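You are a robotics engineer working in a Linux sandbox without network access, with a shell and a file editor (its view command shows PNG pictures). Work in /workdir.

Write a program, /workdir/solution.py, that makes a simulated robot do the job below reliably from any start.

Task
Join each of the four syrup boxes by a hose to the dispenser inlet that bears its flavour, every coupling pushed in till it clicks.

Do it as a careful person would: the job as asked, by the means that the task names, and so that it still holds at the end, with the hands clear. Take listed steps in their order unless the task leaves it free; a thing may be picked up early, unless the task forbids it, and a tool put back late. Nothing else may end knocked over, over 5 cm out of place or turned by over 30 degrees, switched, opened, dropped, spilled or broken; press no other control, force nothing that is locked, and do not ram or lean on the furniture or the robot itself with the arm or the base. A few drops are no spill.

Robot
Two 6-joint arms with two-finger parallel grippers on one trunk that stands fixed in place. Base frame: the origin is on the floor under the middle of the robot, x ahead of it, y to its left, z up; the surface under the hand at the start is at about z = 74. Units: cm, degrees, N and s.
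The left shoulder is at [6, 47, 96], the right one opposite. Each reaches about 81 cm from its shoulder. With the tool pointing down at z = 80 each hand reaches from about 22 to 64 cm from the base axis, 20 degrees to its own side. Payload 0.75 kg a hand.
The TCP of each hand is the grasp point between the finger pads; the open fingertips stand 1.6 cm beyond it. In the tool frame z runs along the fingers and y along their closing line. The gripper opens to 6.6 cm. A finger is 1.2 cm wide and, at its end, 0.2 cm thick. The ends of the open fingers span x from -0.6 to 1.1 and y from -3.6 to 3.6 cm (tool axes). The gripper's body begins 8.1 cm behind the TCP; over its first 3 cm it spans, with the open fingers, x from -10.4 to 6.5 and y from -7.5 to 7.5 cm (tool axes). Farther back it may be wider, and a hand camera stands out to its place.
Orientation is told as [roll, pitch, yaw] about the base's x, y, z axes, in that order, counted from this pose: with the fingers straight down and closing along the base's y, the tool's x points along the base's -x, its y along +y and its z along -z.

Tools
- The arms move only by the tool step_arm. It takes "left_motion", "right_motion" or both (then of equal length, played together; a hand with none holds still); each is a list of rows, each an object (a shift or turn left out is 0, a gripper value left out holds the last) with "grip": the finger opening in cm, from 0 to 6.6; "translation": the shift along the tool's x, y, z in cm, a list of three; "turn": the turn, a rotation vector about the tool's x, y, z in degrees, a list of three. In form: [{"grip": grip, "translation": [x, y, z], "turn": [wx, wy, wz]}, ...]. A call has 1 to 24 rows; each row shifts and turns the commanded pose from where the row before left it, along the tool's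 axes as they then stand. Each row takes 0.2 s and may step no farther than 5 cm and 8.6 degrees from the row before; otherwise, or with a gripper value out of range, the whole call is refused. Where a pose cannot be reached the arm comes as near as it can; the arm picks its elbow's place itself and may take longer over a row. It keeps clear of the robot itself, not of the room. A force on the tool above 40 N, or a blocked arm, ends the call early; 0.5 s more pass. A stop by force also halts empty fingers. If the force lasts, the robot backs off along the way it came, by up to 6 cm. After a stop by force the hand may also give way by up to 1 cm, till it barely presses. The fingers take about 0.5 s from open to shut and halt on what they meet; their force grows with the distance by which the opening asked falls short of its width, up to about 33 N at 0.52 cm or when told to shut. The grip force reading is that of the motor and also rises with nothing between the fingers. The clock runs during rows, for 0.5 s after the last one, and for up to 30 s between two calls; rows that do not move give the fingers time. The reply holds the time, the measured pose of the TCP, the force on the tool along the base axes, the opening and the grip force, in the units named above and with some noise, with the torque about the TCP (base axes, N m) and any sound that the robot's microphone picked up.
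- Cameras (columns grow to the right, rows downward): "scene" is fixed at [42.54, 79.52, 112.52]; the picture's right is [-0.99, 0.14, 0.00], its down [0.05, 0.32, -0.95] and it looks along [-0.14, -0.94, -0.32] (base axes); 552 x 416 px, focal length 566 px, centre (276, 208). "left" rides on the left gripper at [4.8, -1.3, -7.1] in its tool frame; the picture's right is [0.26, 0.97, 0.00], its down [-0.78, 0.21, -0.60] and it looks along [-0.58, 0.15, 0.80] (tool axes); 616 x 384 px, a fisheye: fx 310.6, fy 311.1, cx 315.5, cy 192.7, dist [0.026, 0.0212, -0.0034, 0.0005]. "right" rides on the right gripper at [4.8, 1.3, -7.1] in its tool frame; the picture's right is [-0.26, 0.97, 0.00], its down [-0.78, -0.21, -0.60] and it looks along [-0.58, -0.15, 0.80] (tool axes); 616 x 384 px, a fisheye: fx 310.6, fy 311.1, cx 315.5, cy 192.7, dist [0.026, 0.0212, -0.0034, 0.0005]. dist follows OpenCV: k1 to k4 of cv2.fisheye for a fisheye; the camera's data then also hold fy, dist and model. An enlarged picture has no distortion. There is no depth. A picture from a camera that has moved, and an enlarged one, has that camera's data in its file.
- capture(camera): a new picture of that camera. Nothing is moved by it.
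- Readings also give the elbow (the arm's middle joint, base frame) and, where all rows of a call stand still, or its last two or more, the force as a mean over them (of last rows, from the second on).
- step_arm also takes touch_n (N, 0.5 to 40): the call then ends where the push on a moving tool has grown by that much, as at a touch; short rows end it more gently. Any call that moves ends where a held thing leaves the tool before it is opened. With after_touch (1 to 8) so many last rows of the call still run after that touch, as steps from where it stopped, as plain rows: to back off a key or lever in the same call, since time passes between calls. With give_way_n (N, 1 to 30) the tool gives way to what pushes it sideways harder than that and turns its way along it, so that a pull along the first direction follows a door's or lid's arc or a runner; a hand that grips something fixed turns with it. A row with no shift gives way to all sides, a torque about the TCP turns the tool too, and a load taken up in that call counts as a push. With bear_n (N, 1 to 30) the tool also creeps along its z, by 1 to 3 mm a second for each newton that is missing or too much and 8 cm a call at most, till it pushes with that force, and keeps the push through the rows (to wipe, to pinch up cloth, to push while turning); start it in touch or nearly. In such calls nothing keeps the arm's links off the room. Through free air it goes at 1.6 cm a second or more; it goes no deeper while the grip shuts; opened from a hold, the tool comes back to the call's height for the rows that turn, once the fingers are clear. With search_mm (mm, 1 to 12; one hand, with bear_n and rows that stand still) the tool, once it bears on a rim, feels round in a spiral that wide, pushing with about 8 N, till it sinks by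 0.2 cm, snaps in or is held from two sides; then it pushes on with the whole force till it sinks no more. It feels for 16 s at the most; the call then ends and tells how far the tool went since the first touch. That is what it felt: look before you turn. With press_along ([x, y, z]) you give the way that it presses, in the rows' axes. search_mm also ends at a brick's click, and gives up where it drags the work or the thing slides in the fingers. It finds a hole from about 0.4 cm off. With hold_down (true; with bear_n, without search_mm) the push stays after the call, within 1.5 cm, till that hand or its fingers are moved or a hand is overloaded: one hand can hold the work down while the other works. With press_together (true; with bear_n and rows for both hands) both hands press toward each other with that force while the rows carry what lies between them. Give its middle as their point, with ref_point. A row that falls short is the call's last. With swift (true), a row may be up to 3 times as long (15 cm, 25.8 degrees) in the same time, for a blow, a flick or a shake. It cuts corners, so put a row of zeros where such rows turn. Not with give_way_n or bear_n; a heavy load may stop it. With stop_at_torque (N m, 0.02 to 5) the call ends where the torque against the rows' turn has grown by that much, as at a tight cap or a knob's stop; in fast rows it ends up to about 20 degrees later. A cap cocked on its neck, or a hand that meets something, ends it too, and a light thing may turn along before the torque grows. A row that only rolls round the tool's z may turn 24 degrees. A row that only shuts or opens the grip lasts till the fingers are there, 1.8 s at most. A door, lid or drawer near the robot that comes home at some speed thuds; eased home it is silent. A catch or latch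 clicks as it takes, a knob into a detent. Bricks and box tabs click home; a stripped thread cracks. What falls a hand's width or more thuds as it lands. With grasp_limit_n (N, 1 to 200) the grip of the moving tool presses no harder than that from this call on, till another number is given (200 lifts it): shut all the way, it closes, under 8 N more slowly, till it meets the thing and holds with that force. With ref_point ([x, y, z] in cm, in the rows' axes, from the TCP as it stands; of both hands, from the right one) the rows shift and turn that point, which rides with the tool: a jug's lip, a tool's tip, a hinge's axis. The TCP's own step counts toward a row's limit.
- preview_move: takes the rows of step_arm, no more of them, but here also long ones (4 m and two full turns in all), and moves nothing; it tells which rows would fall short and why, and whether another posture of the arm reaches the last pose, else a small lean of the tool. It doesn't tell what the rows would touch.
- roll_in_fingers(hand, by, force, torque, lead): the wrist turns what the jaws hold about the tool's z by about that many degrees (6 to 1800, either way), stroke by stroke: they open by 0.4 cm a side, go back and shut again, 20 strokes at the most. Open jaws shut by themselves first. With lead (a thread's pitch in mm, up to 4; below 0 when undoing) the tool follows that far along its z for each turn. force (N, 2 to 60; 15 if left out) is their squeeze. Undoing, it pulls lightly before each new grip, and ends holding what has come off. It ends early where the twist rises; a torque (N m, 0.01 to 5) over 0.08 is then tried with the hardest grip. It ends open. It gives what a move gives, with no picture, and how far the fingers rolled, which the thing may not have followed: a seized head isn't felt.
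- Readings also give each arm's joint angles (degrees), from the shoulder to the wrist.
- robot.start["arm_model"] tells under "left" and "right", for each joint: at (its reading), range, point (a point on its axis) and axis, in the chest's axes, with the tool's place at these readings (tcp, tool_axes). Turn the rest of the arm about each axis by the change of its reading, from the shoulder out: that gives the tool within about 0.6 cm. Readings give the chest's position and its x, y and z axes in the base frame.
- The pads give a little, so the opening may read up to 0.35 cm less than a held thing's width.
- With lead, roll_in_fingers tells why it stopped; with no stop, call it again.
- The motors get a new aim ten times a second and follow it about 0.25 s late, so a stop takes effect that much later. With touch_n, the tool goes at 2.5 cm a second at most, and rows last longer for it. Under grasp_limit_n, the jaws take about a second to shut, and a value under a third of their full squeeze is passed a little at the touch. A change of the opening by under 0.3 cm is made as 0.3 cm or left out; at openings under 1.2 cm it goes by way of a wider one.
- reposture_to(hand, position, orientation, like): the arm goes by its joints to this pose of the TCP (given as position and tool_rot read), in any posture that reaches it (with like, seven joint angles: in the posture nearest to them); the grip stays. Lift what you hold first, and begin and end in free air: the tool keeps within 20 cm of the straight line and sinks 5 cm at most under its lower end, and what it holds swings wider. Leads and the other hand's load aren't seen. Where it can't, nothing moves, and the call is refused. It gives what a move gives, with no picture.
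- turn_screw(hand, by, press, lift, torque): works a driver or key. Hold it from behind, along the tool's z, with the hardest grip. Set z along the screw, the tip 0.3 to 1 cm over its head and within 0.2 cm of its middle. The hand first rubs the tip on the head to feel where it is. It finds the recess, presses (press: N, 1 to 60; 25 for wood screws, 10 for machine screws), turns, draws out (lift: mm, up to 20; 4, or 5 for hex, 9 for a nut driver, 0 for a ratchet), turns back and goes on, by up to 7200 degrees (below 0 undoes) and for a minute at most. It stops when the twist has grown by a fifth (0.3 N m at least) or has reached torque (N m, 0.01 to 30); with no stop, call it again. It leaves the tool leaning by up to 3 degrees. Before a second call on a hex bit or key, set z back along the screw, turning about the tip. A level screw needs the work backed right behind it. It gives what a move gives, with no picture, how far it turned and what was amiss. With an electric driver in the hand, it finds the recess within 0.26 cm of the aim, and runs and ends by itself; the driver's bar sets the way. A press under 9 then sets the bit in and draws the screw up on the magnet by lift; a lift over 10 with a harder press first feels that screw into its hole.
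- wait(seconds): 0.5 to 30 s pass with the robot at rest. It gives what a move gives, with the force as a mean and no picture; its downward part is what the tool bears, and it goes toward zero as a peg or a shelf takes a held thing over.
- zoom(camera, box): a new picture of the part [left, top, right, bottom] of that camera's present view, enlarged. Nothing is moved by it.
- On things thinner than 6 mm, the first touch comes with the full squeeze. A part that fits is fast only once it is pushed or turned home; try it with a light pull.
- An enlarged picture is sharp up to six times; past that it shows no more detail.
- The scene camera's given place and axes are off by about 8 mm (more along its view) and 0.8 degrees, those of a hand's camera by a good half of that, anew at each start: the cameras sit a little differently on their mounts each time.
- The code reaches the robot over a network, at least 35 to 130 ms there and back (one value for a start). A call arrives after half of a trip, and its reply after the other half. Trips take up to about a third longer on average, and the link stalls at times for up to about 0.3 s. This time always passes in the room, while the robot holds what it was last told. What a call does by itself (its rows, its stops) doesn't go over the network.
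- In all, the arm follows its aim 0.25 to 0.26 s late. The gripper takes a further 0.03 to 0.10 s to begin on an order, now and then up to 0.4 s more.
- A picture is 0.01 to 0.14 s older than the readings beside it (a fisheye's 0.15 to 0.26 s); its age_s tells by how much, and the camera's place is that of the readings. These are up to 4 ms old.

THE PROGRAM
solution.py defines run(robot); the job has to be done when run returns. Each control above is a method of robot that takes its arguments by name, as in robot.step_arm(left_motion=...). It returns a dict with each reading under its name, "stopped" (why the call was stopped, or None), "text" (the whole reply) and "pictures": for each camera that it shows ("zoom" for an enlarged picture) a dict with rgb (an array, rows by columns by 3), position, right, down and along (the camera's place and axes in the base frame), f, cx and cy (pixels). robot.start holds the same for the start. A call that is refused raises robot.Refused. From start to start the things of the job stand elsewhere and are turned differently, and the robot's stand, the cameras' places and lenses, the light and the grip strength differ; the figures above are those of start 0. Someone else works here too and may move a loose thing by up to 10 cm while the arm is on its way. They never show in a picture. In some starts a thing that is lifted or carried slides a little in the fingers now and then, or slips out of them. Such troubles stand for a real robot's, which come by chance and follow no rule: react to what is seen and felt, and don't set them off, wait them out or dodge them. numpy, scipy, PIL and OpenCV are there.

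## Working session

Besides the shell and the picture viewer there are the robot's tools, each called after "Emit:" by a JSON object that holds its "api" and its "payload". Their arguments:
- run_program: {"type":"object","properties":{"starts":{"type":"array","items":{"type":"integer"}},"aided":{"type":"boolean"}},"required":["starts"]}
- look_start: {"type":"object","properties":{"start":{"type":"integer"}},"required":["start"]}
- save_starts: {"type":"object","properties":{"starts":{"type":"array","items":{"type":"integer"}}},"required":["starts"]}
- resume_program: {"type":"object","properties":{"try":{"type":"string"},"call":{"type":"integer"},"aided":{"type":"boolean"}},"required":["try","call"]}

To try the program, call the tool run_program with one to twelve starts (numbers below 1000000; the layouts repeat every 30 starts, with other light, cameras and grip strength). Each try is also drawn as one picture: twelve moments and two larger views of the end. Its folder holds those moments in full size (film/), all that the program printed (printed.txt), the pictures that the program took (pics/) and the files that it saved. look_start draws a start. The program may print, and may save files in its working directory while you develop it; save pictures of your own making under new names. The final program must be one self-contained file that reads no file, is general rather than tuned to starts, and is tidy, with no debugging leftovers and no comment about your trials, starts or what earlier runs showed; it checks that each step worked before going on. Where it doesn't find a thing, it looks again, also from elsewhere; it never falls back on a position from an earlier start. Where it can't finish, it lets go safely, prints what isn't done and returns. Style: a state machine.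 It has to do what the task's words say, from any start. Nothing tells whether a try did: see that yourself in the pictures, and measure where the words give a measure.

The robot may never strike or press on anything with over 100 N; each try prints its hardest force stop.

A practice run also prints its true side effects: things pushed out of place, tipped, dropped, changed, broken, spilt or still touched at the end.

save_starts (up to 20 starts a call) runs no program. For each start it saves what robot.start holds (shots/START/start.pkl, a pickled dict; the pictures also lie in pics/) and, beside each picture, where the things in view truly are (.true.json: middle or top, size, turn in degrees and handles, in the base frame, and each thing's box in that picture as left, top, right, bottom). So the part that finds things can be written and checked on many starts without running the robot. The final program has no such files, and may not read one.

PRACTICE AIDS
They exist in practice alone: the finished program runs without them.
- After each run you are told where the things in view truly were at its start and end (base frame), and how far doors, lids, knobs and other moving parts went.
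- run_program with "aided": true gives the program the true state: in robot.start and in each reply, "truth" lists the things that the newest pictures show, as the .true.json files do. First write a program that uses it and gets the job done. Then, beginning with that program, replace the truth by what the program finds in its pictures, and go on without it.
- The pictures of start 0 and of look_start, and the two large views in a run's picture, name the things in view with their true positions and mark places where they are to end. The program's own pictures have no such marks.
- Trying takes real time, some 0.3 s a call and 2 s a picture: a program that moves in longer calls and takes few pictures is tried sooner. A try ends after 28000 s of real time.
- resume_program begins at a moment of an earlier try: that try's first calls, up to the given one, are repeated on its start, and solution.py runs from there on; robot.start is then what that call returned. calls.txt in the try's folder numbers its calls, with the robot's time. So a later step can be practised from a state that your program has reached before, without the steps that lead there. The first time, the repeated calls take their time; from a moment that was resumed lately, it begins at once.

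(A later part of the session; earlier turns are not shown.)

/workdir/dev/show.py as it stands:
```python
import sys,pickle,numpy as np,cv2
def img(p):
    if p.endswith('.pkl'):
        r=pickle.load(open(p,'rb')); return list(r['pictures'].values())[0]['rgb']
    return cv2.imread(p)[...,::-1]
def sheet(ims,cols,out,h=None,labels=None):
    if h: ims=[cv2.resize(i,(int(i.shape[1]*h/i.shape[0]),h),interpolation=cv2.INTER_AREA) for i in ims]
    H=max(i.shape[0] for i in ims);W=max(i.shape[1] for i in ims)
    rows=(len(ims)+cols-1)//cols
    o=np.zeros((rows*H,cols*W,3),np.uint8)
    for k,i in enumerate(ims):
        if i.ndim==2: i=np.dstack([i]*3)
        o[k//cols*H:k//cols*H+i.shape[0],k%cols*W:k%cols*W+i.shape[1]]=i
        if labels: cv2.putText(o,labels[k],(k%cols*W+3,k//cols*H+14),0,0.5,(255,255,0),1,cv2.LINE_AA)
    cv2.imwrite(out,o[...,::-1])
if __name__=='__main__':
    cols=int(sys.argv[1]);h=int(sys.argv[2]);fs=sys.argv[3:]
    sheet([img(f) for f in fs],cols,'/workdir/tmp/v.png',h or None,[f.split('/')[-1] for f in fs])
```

```bash
cd /workdir; cat dev/parts/e_plan.py
```

```text
# ------------------------------------------------------------------ the survey of one side of the table

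def plugged_in(socket):
    """The coupling that sits home in a socket."""
    return Line(socket.at(STEM_LENGTH), -socket.axis)


def middle_of_inlets(sockets):
    return np.mean([line.origin for (_, kind), line in sockets.items() if kind == 'inlet'], 0)


def look_over(arm, middle, attempt):
    """Pictures of the arm's side of the table, all from one spot; each attempt has another."""
    x, y, z = [(31, 19, 109), (34, 24, 108), (28, 15, 107), (28, 24, 110)][attempt % 4]
    spot, pictures = np.array([x, middle + y * arm.side, z]), []
    for pitch in np.radians([-31, -17, -3, 11, 25]):
        axes = turn(-pitch * Y) @ hand_axes(heading(np.radians(-15 * arm.side)), 0)
        arm.travel(Pose(spot - axes @ arm.camera, axes), grip=6.6)
        if not arm.calibrated:
            arm.calibrate_camera()
        pictures.append(arm.picture())
    join_views(pictures)
    return pictures


def socket_map(pictures):
    middle = pictures[0].eye[1]
    return Map(pictures, (35, middle - 46), (72, middle + 46), SOCKET_HEIGHT)


class Survey:
    """The sockets and hoses on one side of the table, from pictures that are turned by a `correction` first."""

    def __init__(self, side, pictures, correction, sockets, plugged):
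        self.side, self.pictures, self.sockets, self.keys = side, pictures, sockets, set(plugged)
        self.correction = np.eye(3)
        self.read(correction)

    def read(self, correction):
        self.correction = correction @ self.correction
        for picture in self.pictures:
            picture.axes = picture.axes @ correction.T
        self.sockets, self.seen = track_sockets(socket_map(self.pictures), self.sockets)
        self.dispenser = middle_of_inlets(self.sockets)
        middle = self.dispenser + [-15, 18 * self.side, 0]
        self.map = HoseMap(self.pictures, middle - [27, 42, 0], middle + [27, 42, 0])
        self.edge = self.table_edge()
        self.plugged = {key: plugged_in(self.sockets[key]) for key in self.keys}
        self.obstacles = Obstacles(self.sockets, self.plugged)
        self.loose = [coupling for coupling in self.map.couplings(0.42) if self.is_loose(coupling)]

    def amend(self, surveyed, found):
        """Turns the pictures so that a point lies where the hand has found it."""
        self.read(turn_between(unit(surveyed - self.map.eye), unit(np.r_[found[:2], surveyed[2]] - self.map.eye)))

    def table_edge(self):
        """How far ahead of the robot the table begins."""
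        chroma = self.map.log[..., ::2] - self.map.log[..., 1:2]
        table = np.median(chroma[np.abs(self.map.points[..., 0] - self.dispenser[0] + 12) < 8], 0)
        share = (np.linalg.norm(chroma - table, axis=2) < 0.15).mean(0)
        return self.map.points[0, np.argmax(share > 0.35), 0]

    def is_loose(self, coupling):
        """Whether something that looks like a coupling lies on the table and is none of the plugged ones."""
        middle = coupling.at(COUPLING.middle)
        for other in self.plugged.values():
            along, aside, _ = axes_along(other.axis) @ (middle - self.map.image_of(other.at(COUPLING.middle)))
            if np.hypot(along, aside) < 1.5 or (abs(along) < 5 and abs(aside) < 2 and abs(coupling.axis @ other.axis) > 0.8):
                return False
        return self.edge - 2 < middle[0] < self.dispenser[0] + 2

    def empty_sockets(self):
        """The sockets that should hold a coupling but plainly do not."""
        def bare(coupling):
            cells = self.map.image_of(coupling.at(COUPLING.middle)) + grid([-0.5, 0, 0.5], [-0.5, 0, 0.5], [0])[None]
            return self.map.value(self.map.white + ~self.map.clear, cells).max() < 0.15
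        return {key for key in self.seen & self.keys if abs(self.sockets[key].origin - self.map.eye)[1] < 24 and bare(self.plugged[key])}

    def certainty(self, coupling):
        """From 0 for what may as well be a crossing of hoses, to 1 for what surely is a coupling."""
        return np.clip((self.map.score(coupling) - 0.6) / 0.3, 0, 1)

    def own(self, hint=None):
        """The likeliest loose couplings that belong to this side, which those do that are near the hint."""
        alone = sum((self.sockets[key].origin - self.dispenser)[1] * self.side < 0 for key in self.keys if key[1] == 'box') >= 2
        return [coupling for coupling in self.loose if (coupling.at(8) - self.dispenser)[1] * self.side > 0
                or (alone and self.certainty(coupling) > 0.3) or (hint and distance(hint.place, coupling) < 7)][:12]

    def hoses_from(self, coupling):
        return [hose for hose in self.map.follow(coupling) if self.is_loose(hose.end)]

    def first_ends(self):
        """Pairs (cost, coupling) for a box.

        The rearmost hose goes first, lest the other sweep it off the table; and of its ends the one
        from which it will curve toward the inlets without a loop.
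        """
        ends = []
        for coupling in self.own():
            hose = min(self.hoses_from(coupling) + [Hose(coupling.at(np.arange(6, 9)[:, None]), coupling, UNTRACED)],
                       key=lambda hose: hose.cost)
            steps = np.diff(hose.path, axis=0)
            curve = self.side * np.cross(steps[:-1], steps[1:])[:, 2].sum()
            doubt = (1 - 0.7 * self.certainty(coupling)) * (hose.cost + UNLIKENESS * (1 - self.map.score(coupling)))
            ends.append((doubt + 0.5 * (hose.path[:, 0].mean() - self.edge) + 2 * np.clip(1 - curve, 0, 2), coupling, hose))
        ends.sort(key=lambda end: end[0])
        keep('ends', self, ends)
        return [(cost, coupling) for cost, coupling, _ in ends[:4]]

    def far_ends(self, key, hint, spare_hose):
        """The couplings that may end the hose that is plugged in here, as pairs (cost, coupling), the likeliest first.

        An end costs what its own hose costs, plus the best account of the couplings that are then left over.
        """
        own = self.own(hint)
        ways = [(coupling, way) for coupling in own for way in self.hoses_from(coupling)] if spare_hose else []
        hoses = self.hoses_from(self.plugged[key])
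        hoses += [Hose(np.zeros((1, 3)), coupling, UNTRACED + UNLIKENESS * (1 - self.map.score(coupling))) for coupling in own]

        def left_over(*used):
            return 12 * sum(self.certainty(coupling) for coupling in own if not any(same_coupling(coupling, end) for end in used))

        ends = []
        for hose in hoses:
            accounts = [way.cost + UNLIKENESS * (1 - self.map.score(start)) + 0.5 * (cdist(way.path, hose.path).min(1) < 0.6).sum()
                        + left_over(hose.end, start, way.end)
                        for start, way in ways if not (same_coupling(start, hose.end) or same_coupling(way.end, hose.end))]
            end = next((coupling for coupling in self.loose if same_coupling(coupling, hose.end)), hose.end)
            cost = hose.cost + min(accounts + [UNTRACED * spare_hose + left_over(hose.end)])
            ends.append((cost - (hint.weight * np.exp(-(distance(hint.place, end) / 6) ** 2) if hint else 0), end, hose))
        ends.sort(key=lambda end: end[0])
        keep('ends', self, ends)
        return [(cost, end) for i, (cost, end, _) in enumerate(ends) if not any(same_coupling(end, e[1]) for e in ends[:i])]


class Hint(NamedTuple):
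    """Where the free end of a hose was last known to lie, and how much that counts."""
    place: Line
    weight: float


def distance(a, b):
    """How far two couplings lie apart."""
    return np.linalg.norm((a.at(COUPLING.middle) - b.at(COUPLING.middle))[:2])


# ------------------------------------------------------------------ room for the hand

def hand_points(opening):
    """Points all over the hand, in the tool's axes."""
    fingers = [(x, side * (opening / 2 + y), z) for share in np.linspace(0, 1, 9) for side in (1, -1)
               for x, y, z in [(-0.2 - 2.1 * share, 0.2 + 2.8 * share, 1.67 - 7.2 * share),
                               (0.8 + 1.9 * share, 0.2 + 2.8 * share, 1.67 - 7.2 * share)]]
    return np.concatenate([fingers, HAND_BODY])


class Obstacles:
    """The boxes, the dispenser, the sockets and the plugged couplings, as upright blocks along the sockets' axes."""
    # From, to (along the axis), half the width, and the height of the top above the table.
    SPOUT, PLUG = (0, SOCKET_LENGTH, 1.4, 5.7), (STEM_LENGTH - COUPLING_LENGTH, 0, 0.9, 5.1)
    BODIES = {'box': [(SOCKET_LENGTH, 24, 5.5, 11.5)], 'inlet': [(SOCKET_LENGTH, 24, 4, 8.5), (7, 24, 4, 30)]}

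    def __init__(self, sockets, plugged):
        blocks = [(key, size) for key in sockets for size in [self.SPOUT] + self.BODIES[key[1]] + [self.PLUG] * (key in plugged)]
        self.spouts = [key if size is self.SPOUT else None for key, size in blocks]
        self.first, self.last, self.half_width, self.top = np.array([size for _, size in blocks]).T
        self.frames = np.array([axes_along(sockets[key].axis)[:2] for key, _ in blocks])
        self.origins = np.array([sockets[key].origin for key, _ in blocks])

    def clearance(self, points, but=None):
        """The least distance of the points from the blocks; the spout `but` does not count."""
        along, aside = np.einsum('pbk,bik->ipb', points[:, None] - self.origins, self.frames)
        beyond = np.array([np.maximum(self.first - along, along - self.last), np.abs(aside) - self.half_width,
                           points[:, 2:] - TABLE - self.top])
        distances = np.linalg.norm(np.maximum(beyond, 0), axis=0) + np.minimum(beyond.max(0), 0)
        return distances[:, [but is None or key != but for key in self.spouts]].min()

    def hand_clearance(self, pose, opening, but=None):
        return self.clearance(pose.to_base(hand_points(opening)), but)


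# ------------------------------------------------------------------ planning

class Grasp(NamedTuple):
    """How the fingers take a lying coupling: `place` cm from its tip, facing its tip or else `backward`."""
    place: float = 3.3
    tilt: float = 25
    roll: float = 0
    opening: float = 3.4
    backward: bool = False

    @property
    def on_hose(self):
        return self.place > COUPLING_LENGTH

    def upward(self, coupling):
        return -hand_axes(coupling.axis if self.backward else -coupling.axis, 0, self.roll)[:, 2]

    def pose(self, coupling):
        """Where the TCP is when the lower fingertip just reaches the surface that the coupling lies on."""
        tilt, roll = np.radians([self.tilt, self.roll])
        height = 1.67 * np.cos(tilt) + 0.3 * np.sin(tilt) + 0.5 * abs(np.sin(tilt))
        height += ((self.opening / 2 + 0.2) * abs(np.sin(roll)) - 0.9) / np.cos(roll)
        return Pose(coupling.at(self.place) + height * self.upward(coupling),
                    hand_axes(coupling.axis if self.backward else -coupling.axis, self.tilt, self.roll))

    def clutter(self, area, coupling):
        """How white the map is where the fingertips come down."""
        ahead = 0.012 * self.tilt * (1 if self.backward else -1)
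        lengths, widths = np.linspace(-0.8, 0.8, 5) + self.place + ahead, np.linspace(1.45, self.opening / 2 + 0.6, 4)
        zones = [coupling.origin + grid(lengths, side * widths, [0]) @ axes_along(coupling.axis) for side in (1, -1)]
        return area.value(area.white, np.array(zones)).mean(1).sum()

    def awkwardness(self):
        return (2 * abs(self.place - 3.3) ** 0.5 + abs(self.tilt - 25) / 15 + (self.roll / 11) ** 2
                + 2.5 * (3.4 - self.opening) + 2 * self.backward)


ROLLS = (0, 10, -10, 18, -18)
PLUGGING_GRASPS = [Grasp(*values) for values in itertools.product((3.3, 2.9, 3.9), (25, 35), ROLLS, (3.4, 2.7))]
SHIFTING_GRASPS = [Grasp(*values) for values in itertools.product((3.3, 2.2, 4.1, 6.6), (25, 0), ROLLS, (3.4, 2.7), (False, True))]
SHIFTING_GRASPS += [Grasp(3.3, tilt, roll, 2.5) for tilt in (25, 0) for roll in (27, -27)]
TWIST = 8


def backed_off(pose, distance):
    return pose.shifted(pose.axes @ [0.2 * distance, 0, -distance])


def best_grasp(arm, survey, coupling, grasps, failures):
    """The cost and the best of these grasps, or None; those like one that has failed here cost more."""
    failed = [grasp for place, grasp in failures if distance(place, coupling) < 3]
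    costs = [grasp.awkwardness() + 10 * grasp.clutter(survey.map, coupling)
             + sum(2 + 4 * (grasp.place == other.place) for other in failed) for grasp in grasps]
    best = None
    for cost, grasp in sorted(zip(costs, grasps)):
        if best and cost > best[0]:
            break
        pose = grasp.pose(coupling)
        poses = [pose, backed_off(pose, 5), backed_off(pose, 5).raised_to(CARRY_HEIGHT)]
        if all(arm.reaches(each, spare=1.5) for each in poses):
            clearance = min(survey.obstacles.hand_clearance(each, grasp.opening) for each in poses)
            cost += 2 * max(0, 2 - clearance) ** 2
            if clearance > 0.4 and (best is None or cost < best[0]):
                best = cost, grasp
    return best


def tilt_of(held):
    """By how many degrees the hand leans back when the coupling that it holds is level."""
    return np.degrees(np.arctan2(-held.axis[2], held.axis[0]))


def plugging_pose(held, socket, gap, roll):
    """The pose that puts the tip of a coupling, held as given, `gap` before a socket."""
    axes = hand_axes(socket.axis, tilt_of(held), roll)
    axes = turn_between(axes @ -held.axis, socket.axis) @ axes
    return Pose(socket.at(-gap) - axes @ held.origin, axes)


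def plugging_roll(arm, survey, key, socket, held, spare):
    """The cost and the best roll of the hand for plugging, or None. `socket` is where the arm will find the socket."""
    options = []
    for roll in np.arange(-20, 36, 2.5) * -arm.side:
        twists = [plugging_pose(held, socket, -STEM_LENGTH - 0.4, roll + twist) for twist in (TWIST, -TWIST)]
        if all(arm.reaches(pose, spare) for pose in twists + [plugging_pose(held, socket, 5, roll)]):
            surveyed = [plugging_pose(held, survey.sockets[key], -STEM_LENGTH, roll + twist) for twist in (TWIST, -TWIST)]
            clearance = min(survey.obstacles.hand_clearance(pose, 2.2, but=key) for pose in surveyed)
            stretch = max(map(arm.stretch, twists))
            cost = (roll / 18) ** 2 + 2 * max(0, 1.5 - clearance) ** 2 + 0.1 * max(0, stretch + 4 - arm.REACH) ** 2
            options += [(cost, roll)] * int(clearance > 0.3 * spare - 0.3)
    return min(options, default=None)


def nominal_hold(tilt):
    coupling = Line(np.zeros(3), -X)
    return coupling.to_tool(Grasp(tilt=tilt).pose(coupling))


def resting_place(survey, arm, grasp, taker, before, anchor):
    """Where and with which grasp `arm` can lay a coupling down for `taker`, in the open and away from where it lay `before`.

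    A hose that is let go takes the shape of a V. Its ends point away from the V's bend, which should stay on the table.
    `anchor` is the coupling at the far end of the hose, if that is plugged in.
    """
    area, leg = survey.map, 0.48 * HOSE_LENGTH
    rears = grid(np.arange(survey.edge + 5, survey.dispenser[0] - 10, 1.2),
                 survey.dispenser[1] + survey.side * np.arange(-18, 40, 1.2), [TABLE + 0.9])
    bends = (before if anchor is None else anchor).at(COUPLING_LENGTH + leg) * [1, 1, 0] + (TABLE + 0.9) * UP
    for _ in range(30):
        if anchor is not None:
            start = anchor.at(COUPLING_LENGTH) * [1, 1, 0] + (TABLE + 0.9) * UP
            bends = start + leg * unit(bends - start)
        bends = rears + leg * unit(bends - rears)
    axes = unit(bends - rears)
    room = area.CELL * ndimage.distance_transform_edt(area.white < 0.6).astype('f4')
    bodies = rears[:, None] - np.arange(-1, 6)[:, None] * axes[:, None]
    costs = 1.2 * (2.5 - np.minimum(area.value(room, bodies), 2.5)).mean(1) ** 2 + 0.3 * np.maximum(0, survey.edge - bends[:, 0]) ** 2
    if anchor is not None:
        costs += np.maximum(0, np.linalg.norm(rears - start, axis=1) - 1.6 * leg) ** 2
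    options = []
    for cost, rear, axis in zip(costs, rears, axes):
        place = Line(rear - COUPLING_LENGTH * axis, axis)
        cost += 0.1 * abs(distance(place, before) - 8)
        for hand, pose, spare in ((arm, grasp._replace(roll=0).pose(place), 0), (taker, Grasp().pose(place), 4)):
            cost += 0.15 * max(0, hand.stretch(pose) + spare - hand.REACH) ** 2 + max(0, hand.TRUNK_FRONT + 12 - pose.position[0])
        options.append((cost, place))
    for cost, place in sorted(options, key=lambda option: option[0])[:400]:
        for laying in (grasp._replace(roll=roll, opening=2.7) for roll in ROLLS):
            pose = laying.pose(place)
            if (all(arm.reaches(each, spare=1) for each in (pose, pose.raised_to(CARRY_HEIGHT + 2)))
                    and min(survey.obstacles.hand_clearance(each, 3.4) for each in (pose, Grasp().pose(place))) > 2.5):
                note('  rest', cost, place, laying)
                return place, laying
    raise Setback('there is no place to lay the coupling down')
```

```bash
cd /workdir; cat dev/parts/f_hand.py
```

```text
# ------------------------------------------------------------------ handling a coupling

def hover(arm, goal, **options):
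    """Goes to a pose by way of the height at which the hand clears the boxes."""
    above = goal.raised_to(CARRY_HEIGHT + 2)
    arm.follow(arm.route(arm.aim, above if arm.reaches(above) else goal) + [goal], **options)


def look_from_above(arm, survey, coupling, grasp):
    """How far off the survey this arm finds a coupling, when it looks from just above it."""
    middle, forward = coupling.at(COUPLING.middle), coupling.axis if grasp.backward else -coupling.axis
    for tilt, roll in sorted(itertools.product((0, 12, 25, 35), (0, 12, -12, 24, -24)), key=np.linalg.norm):
        axes = hand_axes(forward, tilt, roll)
        pose = Pose(middle - axes @ (arm.camera + [-8, 0, 22]), axes).raised_to(CARRY_HEIGHT + 1)
        if arm.reaches(pose, spare=1) and survey.obstacles.hand_clearance(pose, 6.6) > 2.5:
            break
    else:
        raise Setback('there is no room to look at the coupling')
    hover(arm, pose, grip=6.6)
    area = HoseMap([arm.picture()], middle - 10, middle + 10)
    offset, likeness = area.offset_from(survey.map, middle)
    note('  above', tilt, roll, offset, likeness)
    keep('above', area, coupling, offset)
    if likeness < 0.4:
        raise Setback('the hoses no longer lie as they did')
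    return offset


def see_lying(arm, guess, roughly):
    """A lying coupling, from a close look at where it is guessed to be, `roughly` or by an earlier look."""
    middle = guess.at(COUPLING.middle)
    picture = arm.close_up(arm.picture(), middle, 5 if roughly else 4)
    coupling, share = guess, 0
    if not roughly:
        coupling, share = locate(picture, COUPLING, guess, shifts_in_view(picture, middle, 0.6, 0.5), [guess.axis])
    if share < 0.7:
        axes = axes_near(unit(guess.axis * [1, 1, 0]), (-12, -6, 0, 6, 12), (-12, -6, 0, 5, 10, 15))
        shifts = shifts_in_view(picture, middle, 1.8 if roughly else 0.8, 1.5)
        coupling, share = max((coupling, share), locate(picture, COUPLING, guess, shifts, axes), key=lambda fit: fit[1])
    note('  lying', coupling.origin - guess.origin, coupling.axis, share)
    if share < LEAST_SHARE:
        raise Setback('the coupling is not where it was')
    return coupling


def approach(arm, survey, coupling, grasp):
    """Brings the open fingers over a surveyed coupling; returns that as the hand finds it."""
    coupling = coupling.shifted(look_from_above(arm, survey, coupling, grasp))
    hover(arm, backed_off(grasp.pose(coupling), 5.5), grip=4.2)
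    return see_lying(arm, coupling, roughly=True)


def take(arm, coupling, grasp):
    """Picks a lying coupling up from just above it; returns how it lies in the tool's axes."""
    arm.correct(backed_off(grasp.pose(coupling), 3.2))
    coupling = see_lying(arm, coupling, roughly=False)
    goal, upward = grasp.pose(coupling), grasp.upward(coupling)
    for height in (2.4, 1.4, 0.6, 0, 0):
        if (arm.pose.position - goal.position) @ upward > 0.25:
            arm.correct(goal.shifted(height * upward), grip=grasp.opening)
        note('   down', (arm.pose.position - goal.position) @ axes_along(coupling.axis).T, np.array(arm.reply[arm.name + '_force']))
        if (arm.pose.position - goal.position) @ upward > height + 1.2:
            break
    if (arm.pose.position - goal.position) @ upward > 0.7:
        raise Setback('a finger has come down on something')
    arm.grip(0, grasp_limit_n=12 if grasp.on_hose else 200)
    note('  opening', arm.opening)
    check_grip(arm, grasp)
    held = coupling.to_tool(arm.pose)
    lifted = arm.aim.shifted(2 * UP)
    arm.follow([lifted, lifted.shifted(2 * coupling.axis + UP), backed_off(lifted, 5).raised_to(CARRY_HEIGHT)], step=2.5)
    check_grip(arm, grasp)
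    return held


def check_grip(arm, grasp):
    least, most = (0.25, 1.3) if grasp.on_hose else (1.45, 2.0)
    if not least < arm.opening < most:
        raise Setback('the fingers do not hold the coupling')


def lay_down(arm, place, grasp):
    goal = grasp.pose(place)
    hover(arm, goal.shifted(3 * UP), step=3)
    arm.correct(goal.shifted(1.5 * UP))
    arm.correct(goal.shifted(0.3 * UP))
    note('  laid', arm.pose.position - goal.position)


def let_go(arm):
    """Opens the fingers a little and draws them off upward."""
    arm.aim = arm.aim if np.linalg.norm(arm.aim.position - arm.pose.position) < 5 else arm.pose
    arm.grip(max(3.0, arm.opening), grasp_limit_n=200)
    if arm.aim.position[2] < CARRY_HEIGHT:
        clear = backed_off(arm.aim, 5)
        arm.follow([clear, clear.raised_to(CARRY_HEIGHT + 2)], step=2.5)


def see_held(arm, picture, held):
    """The coupling between the fingers, in the tool's axes; where it is not to be made out, it stays as it was `held`."""
    guess = held.to_base(arm.pose)
    coupling, share = refine(picture, COUPLING, guess)
    if share < 0.65:
        shifts = grid(np.arange(-1.4, 1.41, 0.1), np.arange(-0.4, 0.41, 0.1), np.arange(-0.9, 0.91, 0.15))
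        pitched = [turn(np.radians(pitch) * arm.pose.axes[:, 1]) @ guess.axis for pitch in range(-30, 31, 5)]
        coupling, share = max((coupling, share), locate(picture, COUPLING, guess, shifts @ axes_along(guess.axis), pitched),
                              key=lambda fit: fit[1])
    coupling = coupling.to_tool(arm.pose)
    note('  held', coupling, share)
    between_fingers = abs(coupling.at(COUPLING.middle)[1]) < 0.35 and abs(coupling.axis[1]) < 0.2
    return coupling if share > LEAST_SHARE and between_fingers else held


def fingertip_view(arm, overview):
    return arm.close_up(overview, overview.eye + 10 * overview.ray((320, 175)), 3.8)


def search_socket(arm, overview, flavour, guess):
    """The socket of this flavour near the guess, as the overview shows it, or None."""
    middle = guess.at(SOCKET.middle)
    spots = overview.point(np.reshape(colour_spots(overview, flavour, overview.pixels_per_cm(middle), 0.06), (-1, 2)), middle[2])
    for spot in sorted(spots, key=lambda spot: np.linalg.norm(spot - middle))[:2]:
        if np.linalg.norm(spot - middle) < 13:
            socket = fit_socket(arm.close_up(overview, spot, 3.5), flavour, spot, guess.axis, (-16, -8, 0, 8, 16), 2.5)
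            note('  spot', spot - middle, socket)
            if socket is not None:
                return socket
    return None


def find_socket(arm, held, flavour, guess, roll):
    """Carries the coupling to above the socket and looks for it; returns the hold and the socket as seen from there."""
    axes = plugging_pose(held, guess, 0, roll).axes
    for sight in ((-4.5, -7, 20), (-4.5, 7, 20), (-10, -9, 24), (-2, 9, 24)):
        pose = Pose(guess.origin - axes @ (arm.camera + np.multiply(sight, [1, -arm.side, 1])), axes).raised_to(CARRY_HEIGHT)
        if arm.reaches(pose):
            arm.travel(pose, step=3.5)
            overview = arm.picture()
            socket = search_socket(arm, overview, flavour, guess)
            if socket is not None:
                return see_held(arm, fingertip_view(arm, overview), held), socket
    raise Setback('the socket is not to be seen')


class Plugging:
    """Leads a held coupling into a socket by sight, and presses it home."""

    def __init__(self, arm, held, socket, flavour, roll):
        self.arm, self.held, self.socket, self.roll = arm, held, socket, roll
        front = self.pose(4.5)
        arm.travel(front.shifted(front.axes @ [0, -1.2 * arm.side, 0] + 0.7 * UP), step=3)
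        self.overview, middle = arm.picture(), socket.at(SOCKET.middle)
        self.socket = fit_socket(arm.close_up(self.overview, middle, 3.5), flavour, middle, socket.axis, range(-10, 11, 5), 1.5)
        if self.socket is None:
            raise Setback('the socket is lost from sight')
        self.lags, self.twist = {}, 0

    def pose(self, gap, twist=0):
        return plugging_pose(self.held, self.socket, gap, self.roll + twist)

    def tip(self):
        """How deep the tip is in the socket, and how far off its axis."""
        depth, *aside = axes_along(self.socket.axis) @ (self.arm.pose.to_base(self.held.origin) - self.socket.origin)
        return depth, np.linalg.norm(aside)

    def measure(self, settled):
        """Fits the coupling and, unless that hides it, the socket anew in one picture; a `settled` socket keeps its axis."""
        picture = fingertip_view(self.arm, self.overview)
        self.held = see_held(self.arm, picture, self.held)
        coupling = self.held.to_base(self.arm.pose)
        options = dict(fixed_axis=settled, covered=lambda points: COUPLING.hides(coupling, picture.eye, points))
        fit = refine(picture, SOCKET, self.socket, **options)
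        if 0 < fit[1] < 0.7:
            shifts = shifts_in_view(picture, self.socket.at(SOCKET.middle), 0.8, 0.5)
            axes = axes_near(self.socket.axis, (0,) if settled else (-5, 0, 5))
            fit = max(fit, locate(picture, SOCKET, self.socket, shifts, axes, **options), key=lambda fit: fit[1])
        if fit[1] > LEAST_SHARE:
            self.socket = fit[0]
        note('  socket', *fit, 'tip', *self.tip(), np.degrees(axes_along(self.socket.axis) @ -coupling.axis)[1:])

    def rehearse(self):
        """Twists to and fro in free air, to learn how the joints lag either way."""
        for twist in (-TWIST, TWIST, -TWIST):
            self.arm.follow([self.pose(3, twist)], step=3)
            self.lags[twist] = self.arm.lag()
        self.arm.follow([self.pose(3)], step=3)

    def line_up(self):
        for gap in (2.4, 1.7, 1.1, 0.5, 0.35, 0.25):
            self.arm.correct(self.pose(gap))
            self.measure(settled=gap < 1.5)
            if gap < 1 and self.tip()[1] < 0.1:
                return

    def enter(self):
        """Pushes straight on from before the mouth; returns whether the tip has gone in."""
        arm = self.arm
        arm.correct(self.pose(0.05))
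        lag, axis = arm.lag(), self.socket.axis
        for force in (3, 6, 9, 12, 15, 18):
            pose = self.pose(-np.clip(self.tip()[0] + 0.15, 0, STEM_LENGTH))
            arm.follow([arm.pressing(pose, lag, force * axis, self.socket.origin)], step=3)
            note('   straight', force, *self.tip(), np.array(arm.reply[arm.name + '_force']))
            if self.tip()[0] > 0.7 or self.tip()[1] > 0.5:
                break
        self.measure(settled=True)
        return self.tip()[0] > 0.3 and self.tip()[1] < 0.25

    def strokes(self, forces):
        """Presses with these forces in turn while twisting to and fro, which eases the seal; yields after each stroke."""
        arm = self.arm
        for force, twist in itertools.product(forces, (TWIST, -TWIST, TWIST, -TWIST)):
            gap = -min(self.tip()[0], STEM_LENGTH + 0.3)
            arm.follow([arm.pressing(self.pose(gap, angle), self.lags[twist], force * self.socket.axis, self.socket.origin)
                        for angle in np.linspace(self.twist, twist, 5)], step=3)
            self.twist = twist
            note('   stroke', force, twist, *self.tip(), np.array(arm.reply[arm.name + '_force']), arm.clicks)
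            yield

    def ease_off(self):
        arm = self.arm
        arm.follow([arm.pressing(arm.pose, np.mean(list(self.lags.values()), 0), np.zeros(3), self.socket.origin)], step=3)

    def press_home(self):
        """Returns whether the coupling has clicked home; if not, it is out of the socket again."""
        clicks = self.arm.clicks
        if self.enter() and self.arm.clicks == clicks:
            for _ in self.strokes((12, 14, 16, 18, 20, 22, 24)):
                if self.arm.clicks > clicks or self.tip()[1] > 0.7:
                    break
        if self.arm.clicks > clicks:
            self.ease_off()
            return True
        self.draw_out()
        return False

    def draw_out(self):
        if self.tip()[0] > 0.3 and not any(self.tip()[0] < 0 for _ in self.strokes((-6, -10, -14, -17, -20))):
            self.ease_off()
            raise Stuck('the coupling neither clicks nor comes out')
        self.arm.follow([self.pose(1.5, self.twist), self.pose(3)], step=2)
        self.twist = 0


class Stuck(Setback):
    """The coupling sits in a socket, so the hand must not carry it off."""
```

```bash
cd /workdir; cat dev/parts/g_job.py; cat dev/dbg.py; cat dev/maps.py
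```

```text
# ------------------------------------------------------------------ the job

class Job:
    """A state machine: each state is a method that returns the next one.

    A hose goes to its box first and is then traced from there to its other end, which goes to the inlet.
    A coupling that no one hand can both pick and plug is first laid down where one can.
    """
    MOST_ROUNDS = 45

    def __init__(self, robot):
        self.robot = robot
        self.arms = {arm.side: arm for arm in (Arm(robot, 'left'), Arm(robot, 'right'))}
        self.corrections = {side: np.eye(3) for side in self.arms}
        self.sockets, self.side_of, self.order, self.plugged = {}, {}, [], set()
        self.rounds = self.attempt = 0
        self.arm = self.taker = self.survey = self.target = self.hint = None
        self.coupling = self.grasp = self.held = self.socket = self.roll = self.after_pick = None
        self.start_afresh()

    def start_afresh(self):
        """Forgets what went wrong with the last target."""
        self.failed_grasps, self.phantoms, self.failed_ways = [], [], []
        self.doubts, self.doubtful = 0, False

    def run(self):
        state = self.find_the_sockets
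        while state is not None:
            note(f'[{max(a.reply["time"] for a in self.arms.values()):.0f}]', state.__name__)
            try:
                state = state()
            except (Setback, self.robot.Refused) as trouble:
                note('SETBACK', state.__name__, trouble)
                self.attempt += 1
                state = self.recover(state, trouble)

    def recover(self, failed, trouble):
        """The state that follows on a setback."""
        if failed in (self.go_to_coupling, self.pick):
            self.failed_grasps.append((self.coupling, self.grasp))
        if failed == self.go_to_coupling:
            self.phantoms.append(self.coupling)
        if failed in (self.carry, self.insert):
            self.failed_ways.append((self.arm, self.grasp.tilt))
            if self.arm.opening > 0.3 and not isinstance(trouble, Stuck):
                return self.put_down
        if failed == self.release:
            return self.look if self.order else self.find_the_sockets
        return None if failed == self.finish else self.release

    def use(self, arm):
        """Makes this the working arm, with the other out of its way."""
        if arm is not self.arm:
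            other = self.arms[-arm.side]
            other.travel(Pose(np.array([30, 42 * other.side, 104]), hand_axes(X, 0)))
            self.arm = arm

    def survey_side(self, side):
        self.use(self.arms[side])
        pictures = look_over(self.arm, middle_of_inlets(self.sockets)[1], self.attempt)
        keep('survey', pictures, self, side)
        self.survey = Survey(side, pictures, self.corrections[side], self.sockets, self.plugged)
        self.sockets = self.survey.sockets

    def amend(self, surveyed, found):
        """Lets what the hand has found from nearby correct this survey and the later ones of its side."""
        self.survey.amend(surveyed, found)
        self.corrections[self.survey.side], self.sockets = self.survey.correction, self.survey.sockets

    @property
    def anchor(self):
        """The socket that holds the other end of the hose for the target, or None."""
        return next((key for key in self.plugged if key[0] == self.target[0]), None)

    def candidates(self):
        """The couplings that may serve for the target, as pairs (cost, coupling)."""
        survey, begun = self.survey, {flavour for flavour, _ in self.plugged}
        spare_hose = any(side == survey.side and flavour not in begun for flavour, side in self.side_of.items())
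        ends = survey.far_ends(self.anchor, self.hint, spare_hose) if self.anchor else survey.first_ends()
        ends = sorted(((cost + 8 * (1 - survey.certainty(end)) * sum(distance(end, place) < 3 for place in self.phantoms), end)
                       for cost, end in ends), key=lambda end: end[0])
        note('  ends', *[f'{cost:.1f}@{end.at(3)[:2]}' for cost, end in ends[:4]])
        self.doubtful = bool(self.anchor and spare_hose and self.doubts < 3 and len(ends) > 1 and ends[1][0] - ends[0][0] < 4)
        return ends[:1] if self.anchor else ends

    # ---- states

    def find_the_sockets(self):
        self.rounds += 1
        if self.rounds > 4:
            return self.finish
        found = {}
        for side, arm in self.arms.items():
            self.use(arm)
            found[side] = find_sockets(socket_map(look_over(arm, 0, self.attempt)))
        both = [key for key in found[1] if key in found[-1] and key[1] == 'inlet']
        offset = np.median([found[1][key].origin - found[-1][key].origin for key in both], 0)
        middle = middle_of_inlets({**found[1], **found[-1]})[1]
        for key in itertools.product(FLAVOURS, ('box', 'inlet')):
            lines = [(side, sockets[key].shifted(-side * offset / 2)) for side, sockets in found.items() if key in sockets]
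            if not lines:
                raise Setback(f'the {key[0]} {key[1]} is not to be seen')
            side, self.sockets[key] = max(lines, key=lambda item: item[0] * (item[1].origin[1] - middle))
        aside = {flavour: self.sockets[flavour, 'box'].origin[1] - middle for flavour in FLAVOURS}
        self.side_of = {flavour: int(np.sign(aside[flavour])) for flavour in FLAVOURS}
        # First the side whose hoses have to change hands, while there is room for that; on each side the outer box first.
        flavours = sorted(FLAVOURS, key=lambda flavour: (aside[flavour] * (middle + 2) > 0, -abs(aside[flavour])))
        self.order = list(itertools.product(flavours, ('box', 'inlet')))
        return self.look

    def look(self):
        self.rounds += 1
        self.target = next((key for key in self.order if key not in self.plugged), None)
        if self.target is None or self.rounds > self.MOST_ROUNDS:
            return self.finish
        self.survey_side(self.side_of[self.target[0]])
        if self.survey.empty_sockets():
            note('EMPTY', self.survey.empty_sockets())
            self.plugged -= self.survey.empty_sockets()
            return self.look
        return self.choose

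    def choose(self):
        """Settles which coupling which hand takes how, and whether it goes to the socket or to another place first."""
        survey, candidates = self.survey, self.candidates()
        self.doubts += self.doubtful
        if self.doubtful and self.doubts == 1:
            raise Setback('it is not clear which coupling ends the hose')
        plugging = {(arm, tilt): plugging_roll(arm, survey, self.target, self.sockets[self.target], nominal_hold(tilt), 1)
                    for arm in self.arms.values() for tilt in (25, 35)}
        plugging = {way: found[0] + 2 * self.failed_ways.count(way) for way, found in plugging.items() if found is not None}
        note('  target', self.target, {(a.name, t): round(c, 1) for (a, t), c in plugging.items()})
        if not plugging or not candidates:
            raise Setback('no coupling is to be seen' if plugging else 'no hand reaches the socket')
        self.taker = min(plugging, key=plugging.get)[0]
        ways = [(cost, arm, [grasp for grasp in PLUGGING_GRASPS if grasp.tilt == tilt], self.carry)
                for (arm, tilt), cost in plugging.items() if not self.doubtful]
        ways += [(min(plugging.values()) + 8, arm, SHIFTING_GRASPS, self.put_down) for arm in self.arms.values()]
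        plans = []
        for (rank, coupling), (cost, arm, grasps, then) in itertools.product(candidates, ways):
            found = best_grasp(arm, survey, coupling, grasps, self.failed_grasps)
            if found is not None:
                plans.append((rank + cost + found[0], arm, coupling, found[1], then))
        if not plans:
            raise Setback('no coupling can be grasped')
        cost, arm, self.coupling, self.grasp, self.after_pick = min(plans, key=lambda plan: plan[0])
        note('  plan', cost, arm.name, self.coupling, self.grasp, self.after_pick.__name__, 'doubtful' * int(self.doubtful))
        keep('plan', self, arm)
        self.use(arm)
        return self.go_to_coupling

    def go_to_coupling(self):
        found = approach(self.arm, self.survey, self.coupling, self.grasp)
        if not self.anchor:
            hoses = self.survey.hoses_from(self.coupling)
            self.hint = Hint(hoses[0].end.shifted(found.origin - self.coupling.origin), 4) if hoses else None
        self.amend(self.coupling.at(COUPLING.middle), found.at(COUPLING.middle))
        self.coupling = found
        return self.pick

    def pick(self):
        self.held = take(self.arm, self.coupling, self.grasp)
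        return self.after_pick

    def carry(self):
        """Brings the coupling to above the socket, and finds the socket and the roll of the hand for it."""
        arm, (flavour, kind), guess = self.arm, self.target, self.sockets[self.target]
        way = plugging_roll(arm, self.survey, self.target, guess, nominal_hold(self.grasp.tilt), 0)
        if way is None:
            raise Setback('the socket is out of reach')
        arm.renew_aim()
        self.held, self.socket = find_socket(arm, self.held, flavour, guess, way[1])
        check_grip(arm, self.grasp)
        note('  guess', self.socket.origin - guess.origin)
        if kind == 'inlet':
            self.amend(guess.origin, self.socket.origin)
        else:
            self.sockets[self.target] = Line(np.r_[self.socket.origin[:2], SOCKET_HEIGHT], unit(self.socket.axis * [1, 1, 0]))
        way = plugging_roll(arm, self.survey, self.target, self.socket, self.held, 0)
        note('  roll', way, 'place', -self.held.origin @ self.held.axis, 'tilt', tilt_of(self.held))
        if way is None or -self.held.origin @ self.held.axis < 2.45 or tilt_of(self.held) > 45:
            raise Setback('the coupling cannot be plugged in as it lies in the fingers')
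        self.roll = way[1]
        return self.insert

    def insert(self):
        plugging = Plugging(self.arm, self.held, self.socket, self.target[0], self.roll)
        plugging.rehearse()
        for _ in range(3):
            plugging.line_up()
            if plugging.press_home():
                self.plugged.add(self.target)
                self.start_afresh()
                note('PLUGGED', self.target)
                return self.release
        raise Setback('the coupling does not click')

    def put_down(self):
        arm, survey = self.arm, self.survey
        if arm.pose.position[2] < CARRY_HEIGHT - 3:
            back = arm.aim.shifted(3 * self.held.to_base(arm.aim).axis)
            arm.follow([back, back.raised_to(CARRY_HEIGHT)], step=2)
        place, laying = resting_place(survey, arm, self.grasp, self.taker, self.coupling, survey.plugged.get(self.anchor))
        self.hint = Hint(place, 0 if self.doubtful else 20)
        lay_down(arm, place, laying)
        return self.release

    def release(self):
        let_go(self.arm)
        return self.look if self.order else self.find_the_sockets

    def finish(self):
        for side in self.arms:
            self.use(self.arms[side])
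        keep('final', self)
        for flavour, kind in itertools.product(FLAVOURS, ('box', 'inlet')):
            if (flavour, kind) not in self.plugged:
                print(f'Not done: no coupling has clicked into the {flavour} {kind}.')


def run(robot):
    Job(robot).run()
# ---- development helpers
import pickle
np.set_printoptions(precision=2, suppress=True, linewidth=220)
def fmt(a):
    if isinstance(a, Line): return f'L({a.origin} {a.axis})'
    if isinstance(a, (float, np.floating)): return f'{a:.2f}'
    return str(a)
def note(*a):
    with open('log.txt', 'a') as f: print(*[fmt(x) for x in a], f'#{_count[0]}', file=f)
_count = [0]
def save_img(name, rgb):
    _count[0] += 1
    cv2.imwrite(f'd{_count[0]:03d}_{name}.jpg', rgb[..., ::-1], [1, 88])
def draw_fit(picture, shape, line, text=''):
    im = (255 * (picture.rgb / 255.) ** 0.7).astype('u1').copy()
    im[~picture.clear, 2] = 120
    for u in picture.project(shape.outline(line, picture.eye)[0]):
        if np.isfinite(u).all() and np.abs(u).max() < 5000: cv2.circle(im, (int(u[0]), int(u[1])), 1, (255, 0, 0), -1)
    cv2.putText(im, text, (5, 40), 0, 0.8, (255, 255, 0), 2)
    return im
_locate, _refine, _inside = locate, refine, [0]
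def locate(picture, shape, *a, **k):
    _inside[0] = 1; r = _locate(picture, shape, *a, **k); _inside[0] = 0
    if r[1] < 0.65 and shape in (SOCKET, COUPLING):
        st = {**{k: v for k, v in picture.__dict__.items() if k not in ('log', 'rgb', 'clear')}, 'rgb': cv2.imencode('.png', picture.rgb)[1], 'clear': np.packbits(picture.clear)}
        pickle.dump((st, shape is SOCKET, tuple(a[0])), open(f'l{_count[0] + 1:03d}.pkl', 'wb'))
    save_img('loc_' + ('S' if shape is SOCKET else 'C'), draw_fit(picture, shape, r[0], f'{r[1]:.2f}')); return r
def refine(picture, shape, *a, **k):
    r = _refine(picture, shape, *a, **k)
    if not _inside[0]: save_img('ref_' + ('S' if shape is SOCKET else 'C'), draw_fit(picture, shape, r[0], f'{r[1]:.2f}'))
    return r
def truth_marks(things, C=None, S=None):
    C = [] if C is None else C; S = {} if S is None else S
    for t in things:
        if t['name'] == 'syrup hose': hose = t
        if 'coupling' in t['name']:
            c = np.array(t['centre']); k = np.array(hose['corners']); d = np.linalg.norm(k - c, axis=1); a = unit(k[d.argmin()] - c)
            if d.min() < 3.2 and not any(np.linalg.norm(o.at(2.85) - c) < 1 for o in C): C.append(Line(c - 2.85 * a, a))
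        if 'box' in t['name']:
            a = heading(np.radians(t['yaw'] + 90)); S[t['name'].split()[0], 'box'] = Line(np.array([*t['centre'][:2], 78.2]) - 11.6 * a, a)
        if 'disp' in t['name']:
            for n, dy in zip(('mint', 'lemon', 'grape', 'peach'), (7.5, 2.5, -2.5, -7.5)): S[n, 'inlet'] = Line(np.array([t['centre'][0] - 11.6, t['centre'][1] + dy, 78.2]), X)
    return C, S

def topdown(m, im=None, k=2):
    if im is None: im=np.clip(np.exp(m.log)-15,0,255).astype('u1')
    elif im.ndim==2: im=np.dstack([(np.clip(im,0,1)*255).astype('u1')]*3)
    out=cv2.resize(np.ascontiguousarray(np.swapaxes(im,0,1)[::-1,::-1]),None,fx=k,fy=k)
    def px(p):
        c=(np.asarray(p)[...,:2]-m.low)/m.CELL*k
        return np.stack([out.shape[1]-c[...,1],out.shape[0]-c[...,0]],-1).round().astype(int)
    return out,px
_kept = {}
def draw_survey(s, ends=(), coupling=None, text=''):
    im, px = topdown(s.map, k=1.5)
    for k, l in s.sockets.items(): cv2.line(im, px(s.map.image_of(l.origin)), px(s.map.image_of(l.at(2))), (0, 0, 0), 1)
    for c in s.loose: cv2.circle(im, px(c.at(3.1)), 1 + int(2.5 * s.certainty(c)), (0, 160, 0), -1)
    cv2.line(im, px([s.edge, -99]), px([s.edge, 99]), (255, 128, 0), 1)
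    for (cost, end, hose), col in zip(ends[:2], ((255, 0, 0), (0, 0, 255))):
        if len(hose.path) > 1: cv2.polylines(im, [px(hose.path)], False, col, 1)
    for cost, end, hose in [e for i, e in enumerate(ends) if not any(same_coupling(e[1], o[1]) for o in ends[:i])][:3]:
        cv2.putText(im, f'{cost:.0f}', px(end.at(-1.5)), 0, .5, (255, 255, 0), 1)
    if coupling is not None: cv2.circle(im, px(coupling.at(3.1)), 13, (255, 0, 255), 1)
    cv2.putText(im, text, (5, im.shape[0] - 8), 0, .55, (255, 255, 0), 2)
    return im
_truths = []
_picture = Arm.picture
def _pic(self):
    r = self.robot.capture(camera=self.name); _truths.append(r.get('truth')); del _truths[:-5]
    return self.develop(r['pictures'][self.name])
Arm.picture = _pic
def true_hoses(truths):
    H = {}
    for t in truths:
        if isinstance(t, dict): t = t.get('things') or sum([v for v in t.values() if isinstance(v, list)], [])
        hose = None
        for x in t or []:
            if x['name'] == 'syrup hose':
                c = np.array(x['centre']); hose = next((k for k in H if np.linalg.norm(c - k) < 0.6), tuple(c)); H.setdefault(hose, [])
            if 'coupling' in x['name'] and hose is not None and not any(np.linalg.norm(np.array(x['centre']) - o) < 0.6 for o in H[hose]): H[hose].append(np.array(x['centre']))
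    return list(H.values())
def judge(j):
    H = _kept.get('truth')
    if not H: return ''
    p = j.coupling.at(2.85); d, h, c = min(((np.linalg.norm((c - p)[:2]) + 3 * (c[2] > 77.5), i, k) for i, h in enumerate(H) for k, c in enumerate(h)))
    other = [o for k, o in enumerate(H[h]) if k != c]; low = [o for h in H for o in h if o[2] < 73]
    good = (other and np.linalg.norm(other[0] - j.survey.plugged[j.anchor].at(2.85)) < 5) if j.anchor else not (other and other[0][2] > 77.9)
    return f'true {d:.1f} ' + ('' if good and d < 4.5 else 'WRONG ') + ('LOW' if low else '')
def keep(what, *a):
    if what == 'survey':
        pictures, j, side = a; _count[0] += 1; _kept.pop('ends', None); _kept['truth'] = true_hoses(_truths)
        state = [{**{k: v for k, v in p.__dict__.items() if k not in ('log', 'rgb', 'clear')}, 'rgb': cv2.imencode('.png', p.rgb)[1], 'clear': np.packbits(p.clear)} for p in pictures]
        pickle.dump(dict(pictures=state, known={k: tuple(v) for k, v in j.sockets.items()}, plugged=set(j.plugged), side=side, truth=_kept['truth'], correction=j.corrections[side],
                         target=j.target, hint=j.hint and (tuple(j.hint.place), j.hint.weight)), open(f's{_count[0]:03d}.pkl', 'wb'))
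        note('  survey', f's{_count[0]:03d}')
    if what == 'ends': _kept['ends'] = a[1]
    if what == 'plan':
        j, arm = a; note('  judge', judge(j))
        save_img('map', draw_survey(j.survey, _kept.get('ends', ()), j.coupling, f'{_count[0] + 1} {j.target[0]} {j.target[1]} {arm.name} {j.after_pick.__name__}'))
    if what == 'above':
        area, c, off = a; im, px = topdown(area, k=3); cv2.line(im, px(c.shifted(off).origin), px(c.shifted(off).at(5.7)), (255, 0, 0), 1); save_img('above', im)
    if what == 'final':
        j = a[0]; print('rounds', j.rounds, 'setbacks', j.attempt, 'plugged', len(j.plugged)); pairs = set()
        for side in (1, -1):
            try:
                j.survey_side(side); save_img('map', draw_survey(j.survey, text='final'))
                for h in _kept['truth']:
                    keys = [min(j.sockets, key=lambda k: np.linalg.norm(j.sockets[k].at(-1.4) - c)) if abs(c[2] - 78.2) < 0.25 else ('loose', '') for c in h]
                    if len(keys) == 2: pairs.add(' '.join(sorted(k[0][:2] + k[1][:1] for k in keys)))
            except Setback as e: note('final', e)
        note('PAIRS', sorted(pairs)); j.use(j.arms[1])

Job.MOST_ROUNDS = 26
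_recover = Job.recover
def _rec(self, *a):
    if self.attempt >= 8: self.rounds = 99
    return _recover(self, *a)
Job.recover = _rec
"""maps.py RUN:i,j,k ... : sheet of the i-th maps (or #N: last picture of kind map at or before N; dN: that picture)"""
import sys,glob,os
sys.path.insert(0,'/workdir/dev')
from show import sheet,img
fs=[]
for a in sys.argv[3:]:
    run,idx=a.split(':'); run=run.replace('s','_start'); M=sorted(glob.glob(f'/workdir/runs/{run}/d*_map.jpg'))
    for i in idx.split(','):
        if i[0]=='d': fs+=glob.glob(f'/workdir/runs/{run}/d{int(i[1:]):03d}_*')
        elif i[0]=='#': fs.append([m for m in M if int(os.path.basename(m)[1:4])<=int(i[1:])+1][-1])
        else: fs.append(M[int(i)])
if os.path.exists('/workdir/tmp/v.png'): os.remove('/workdir/tmp/v.png')
sheet([img(f) for f in fs],int(sys.argv[1]),'/workdir/tmp/v.png',int(sys.argv[2]),[f.split('_start')[1].split('_')[0] for f in fs])
```

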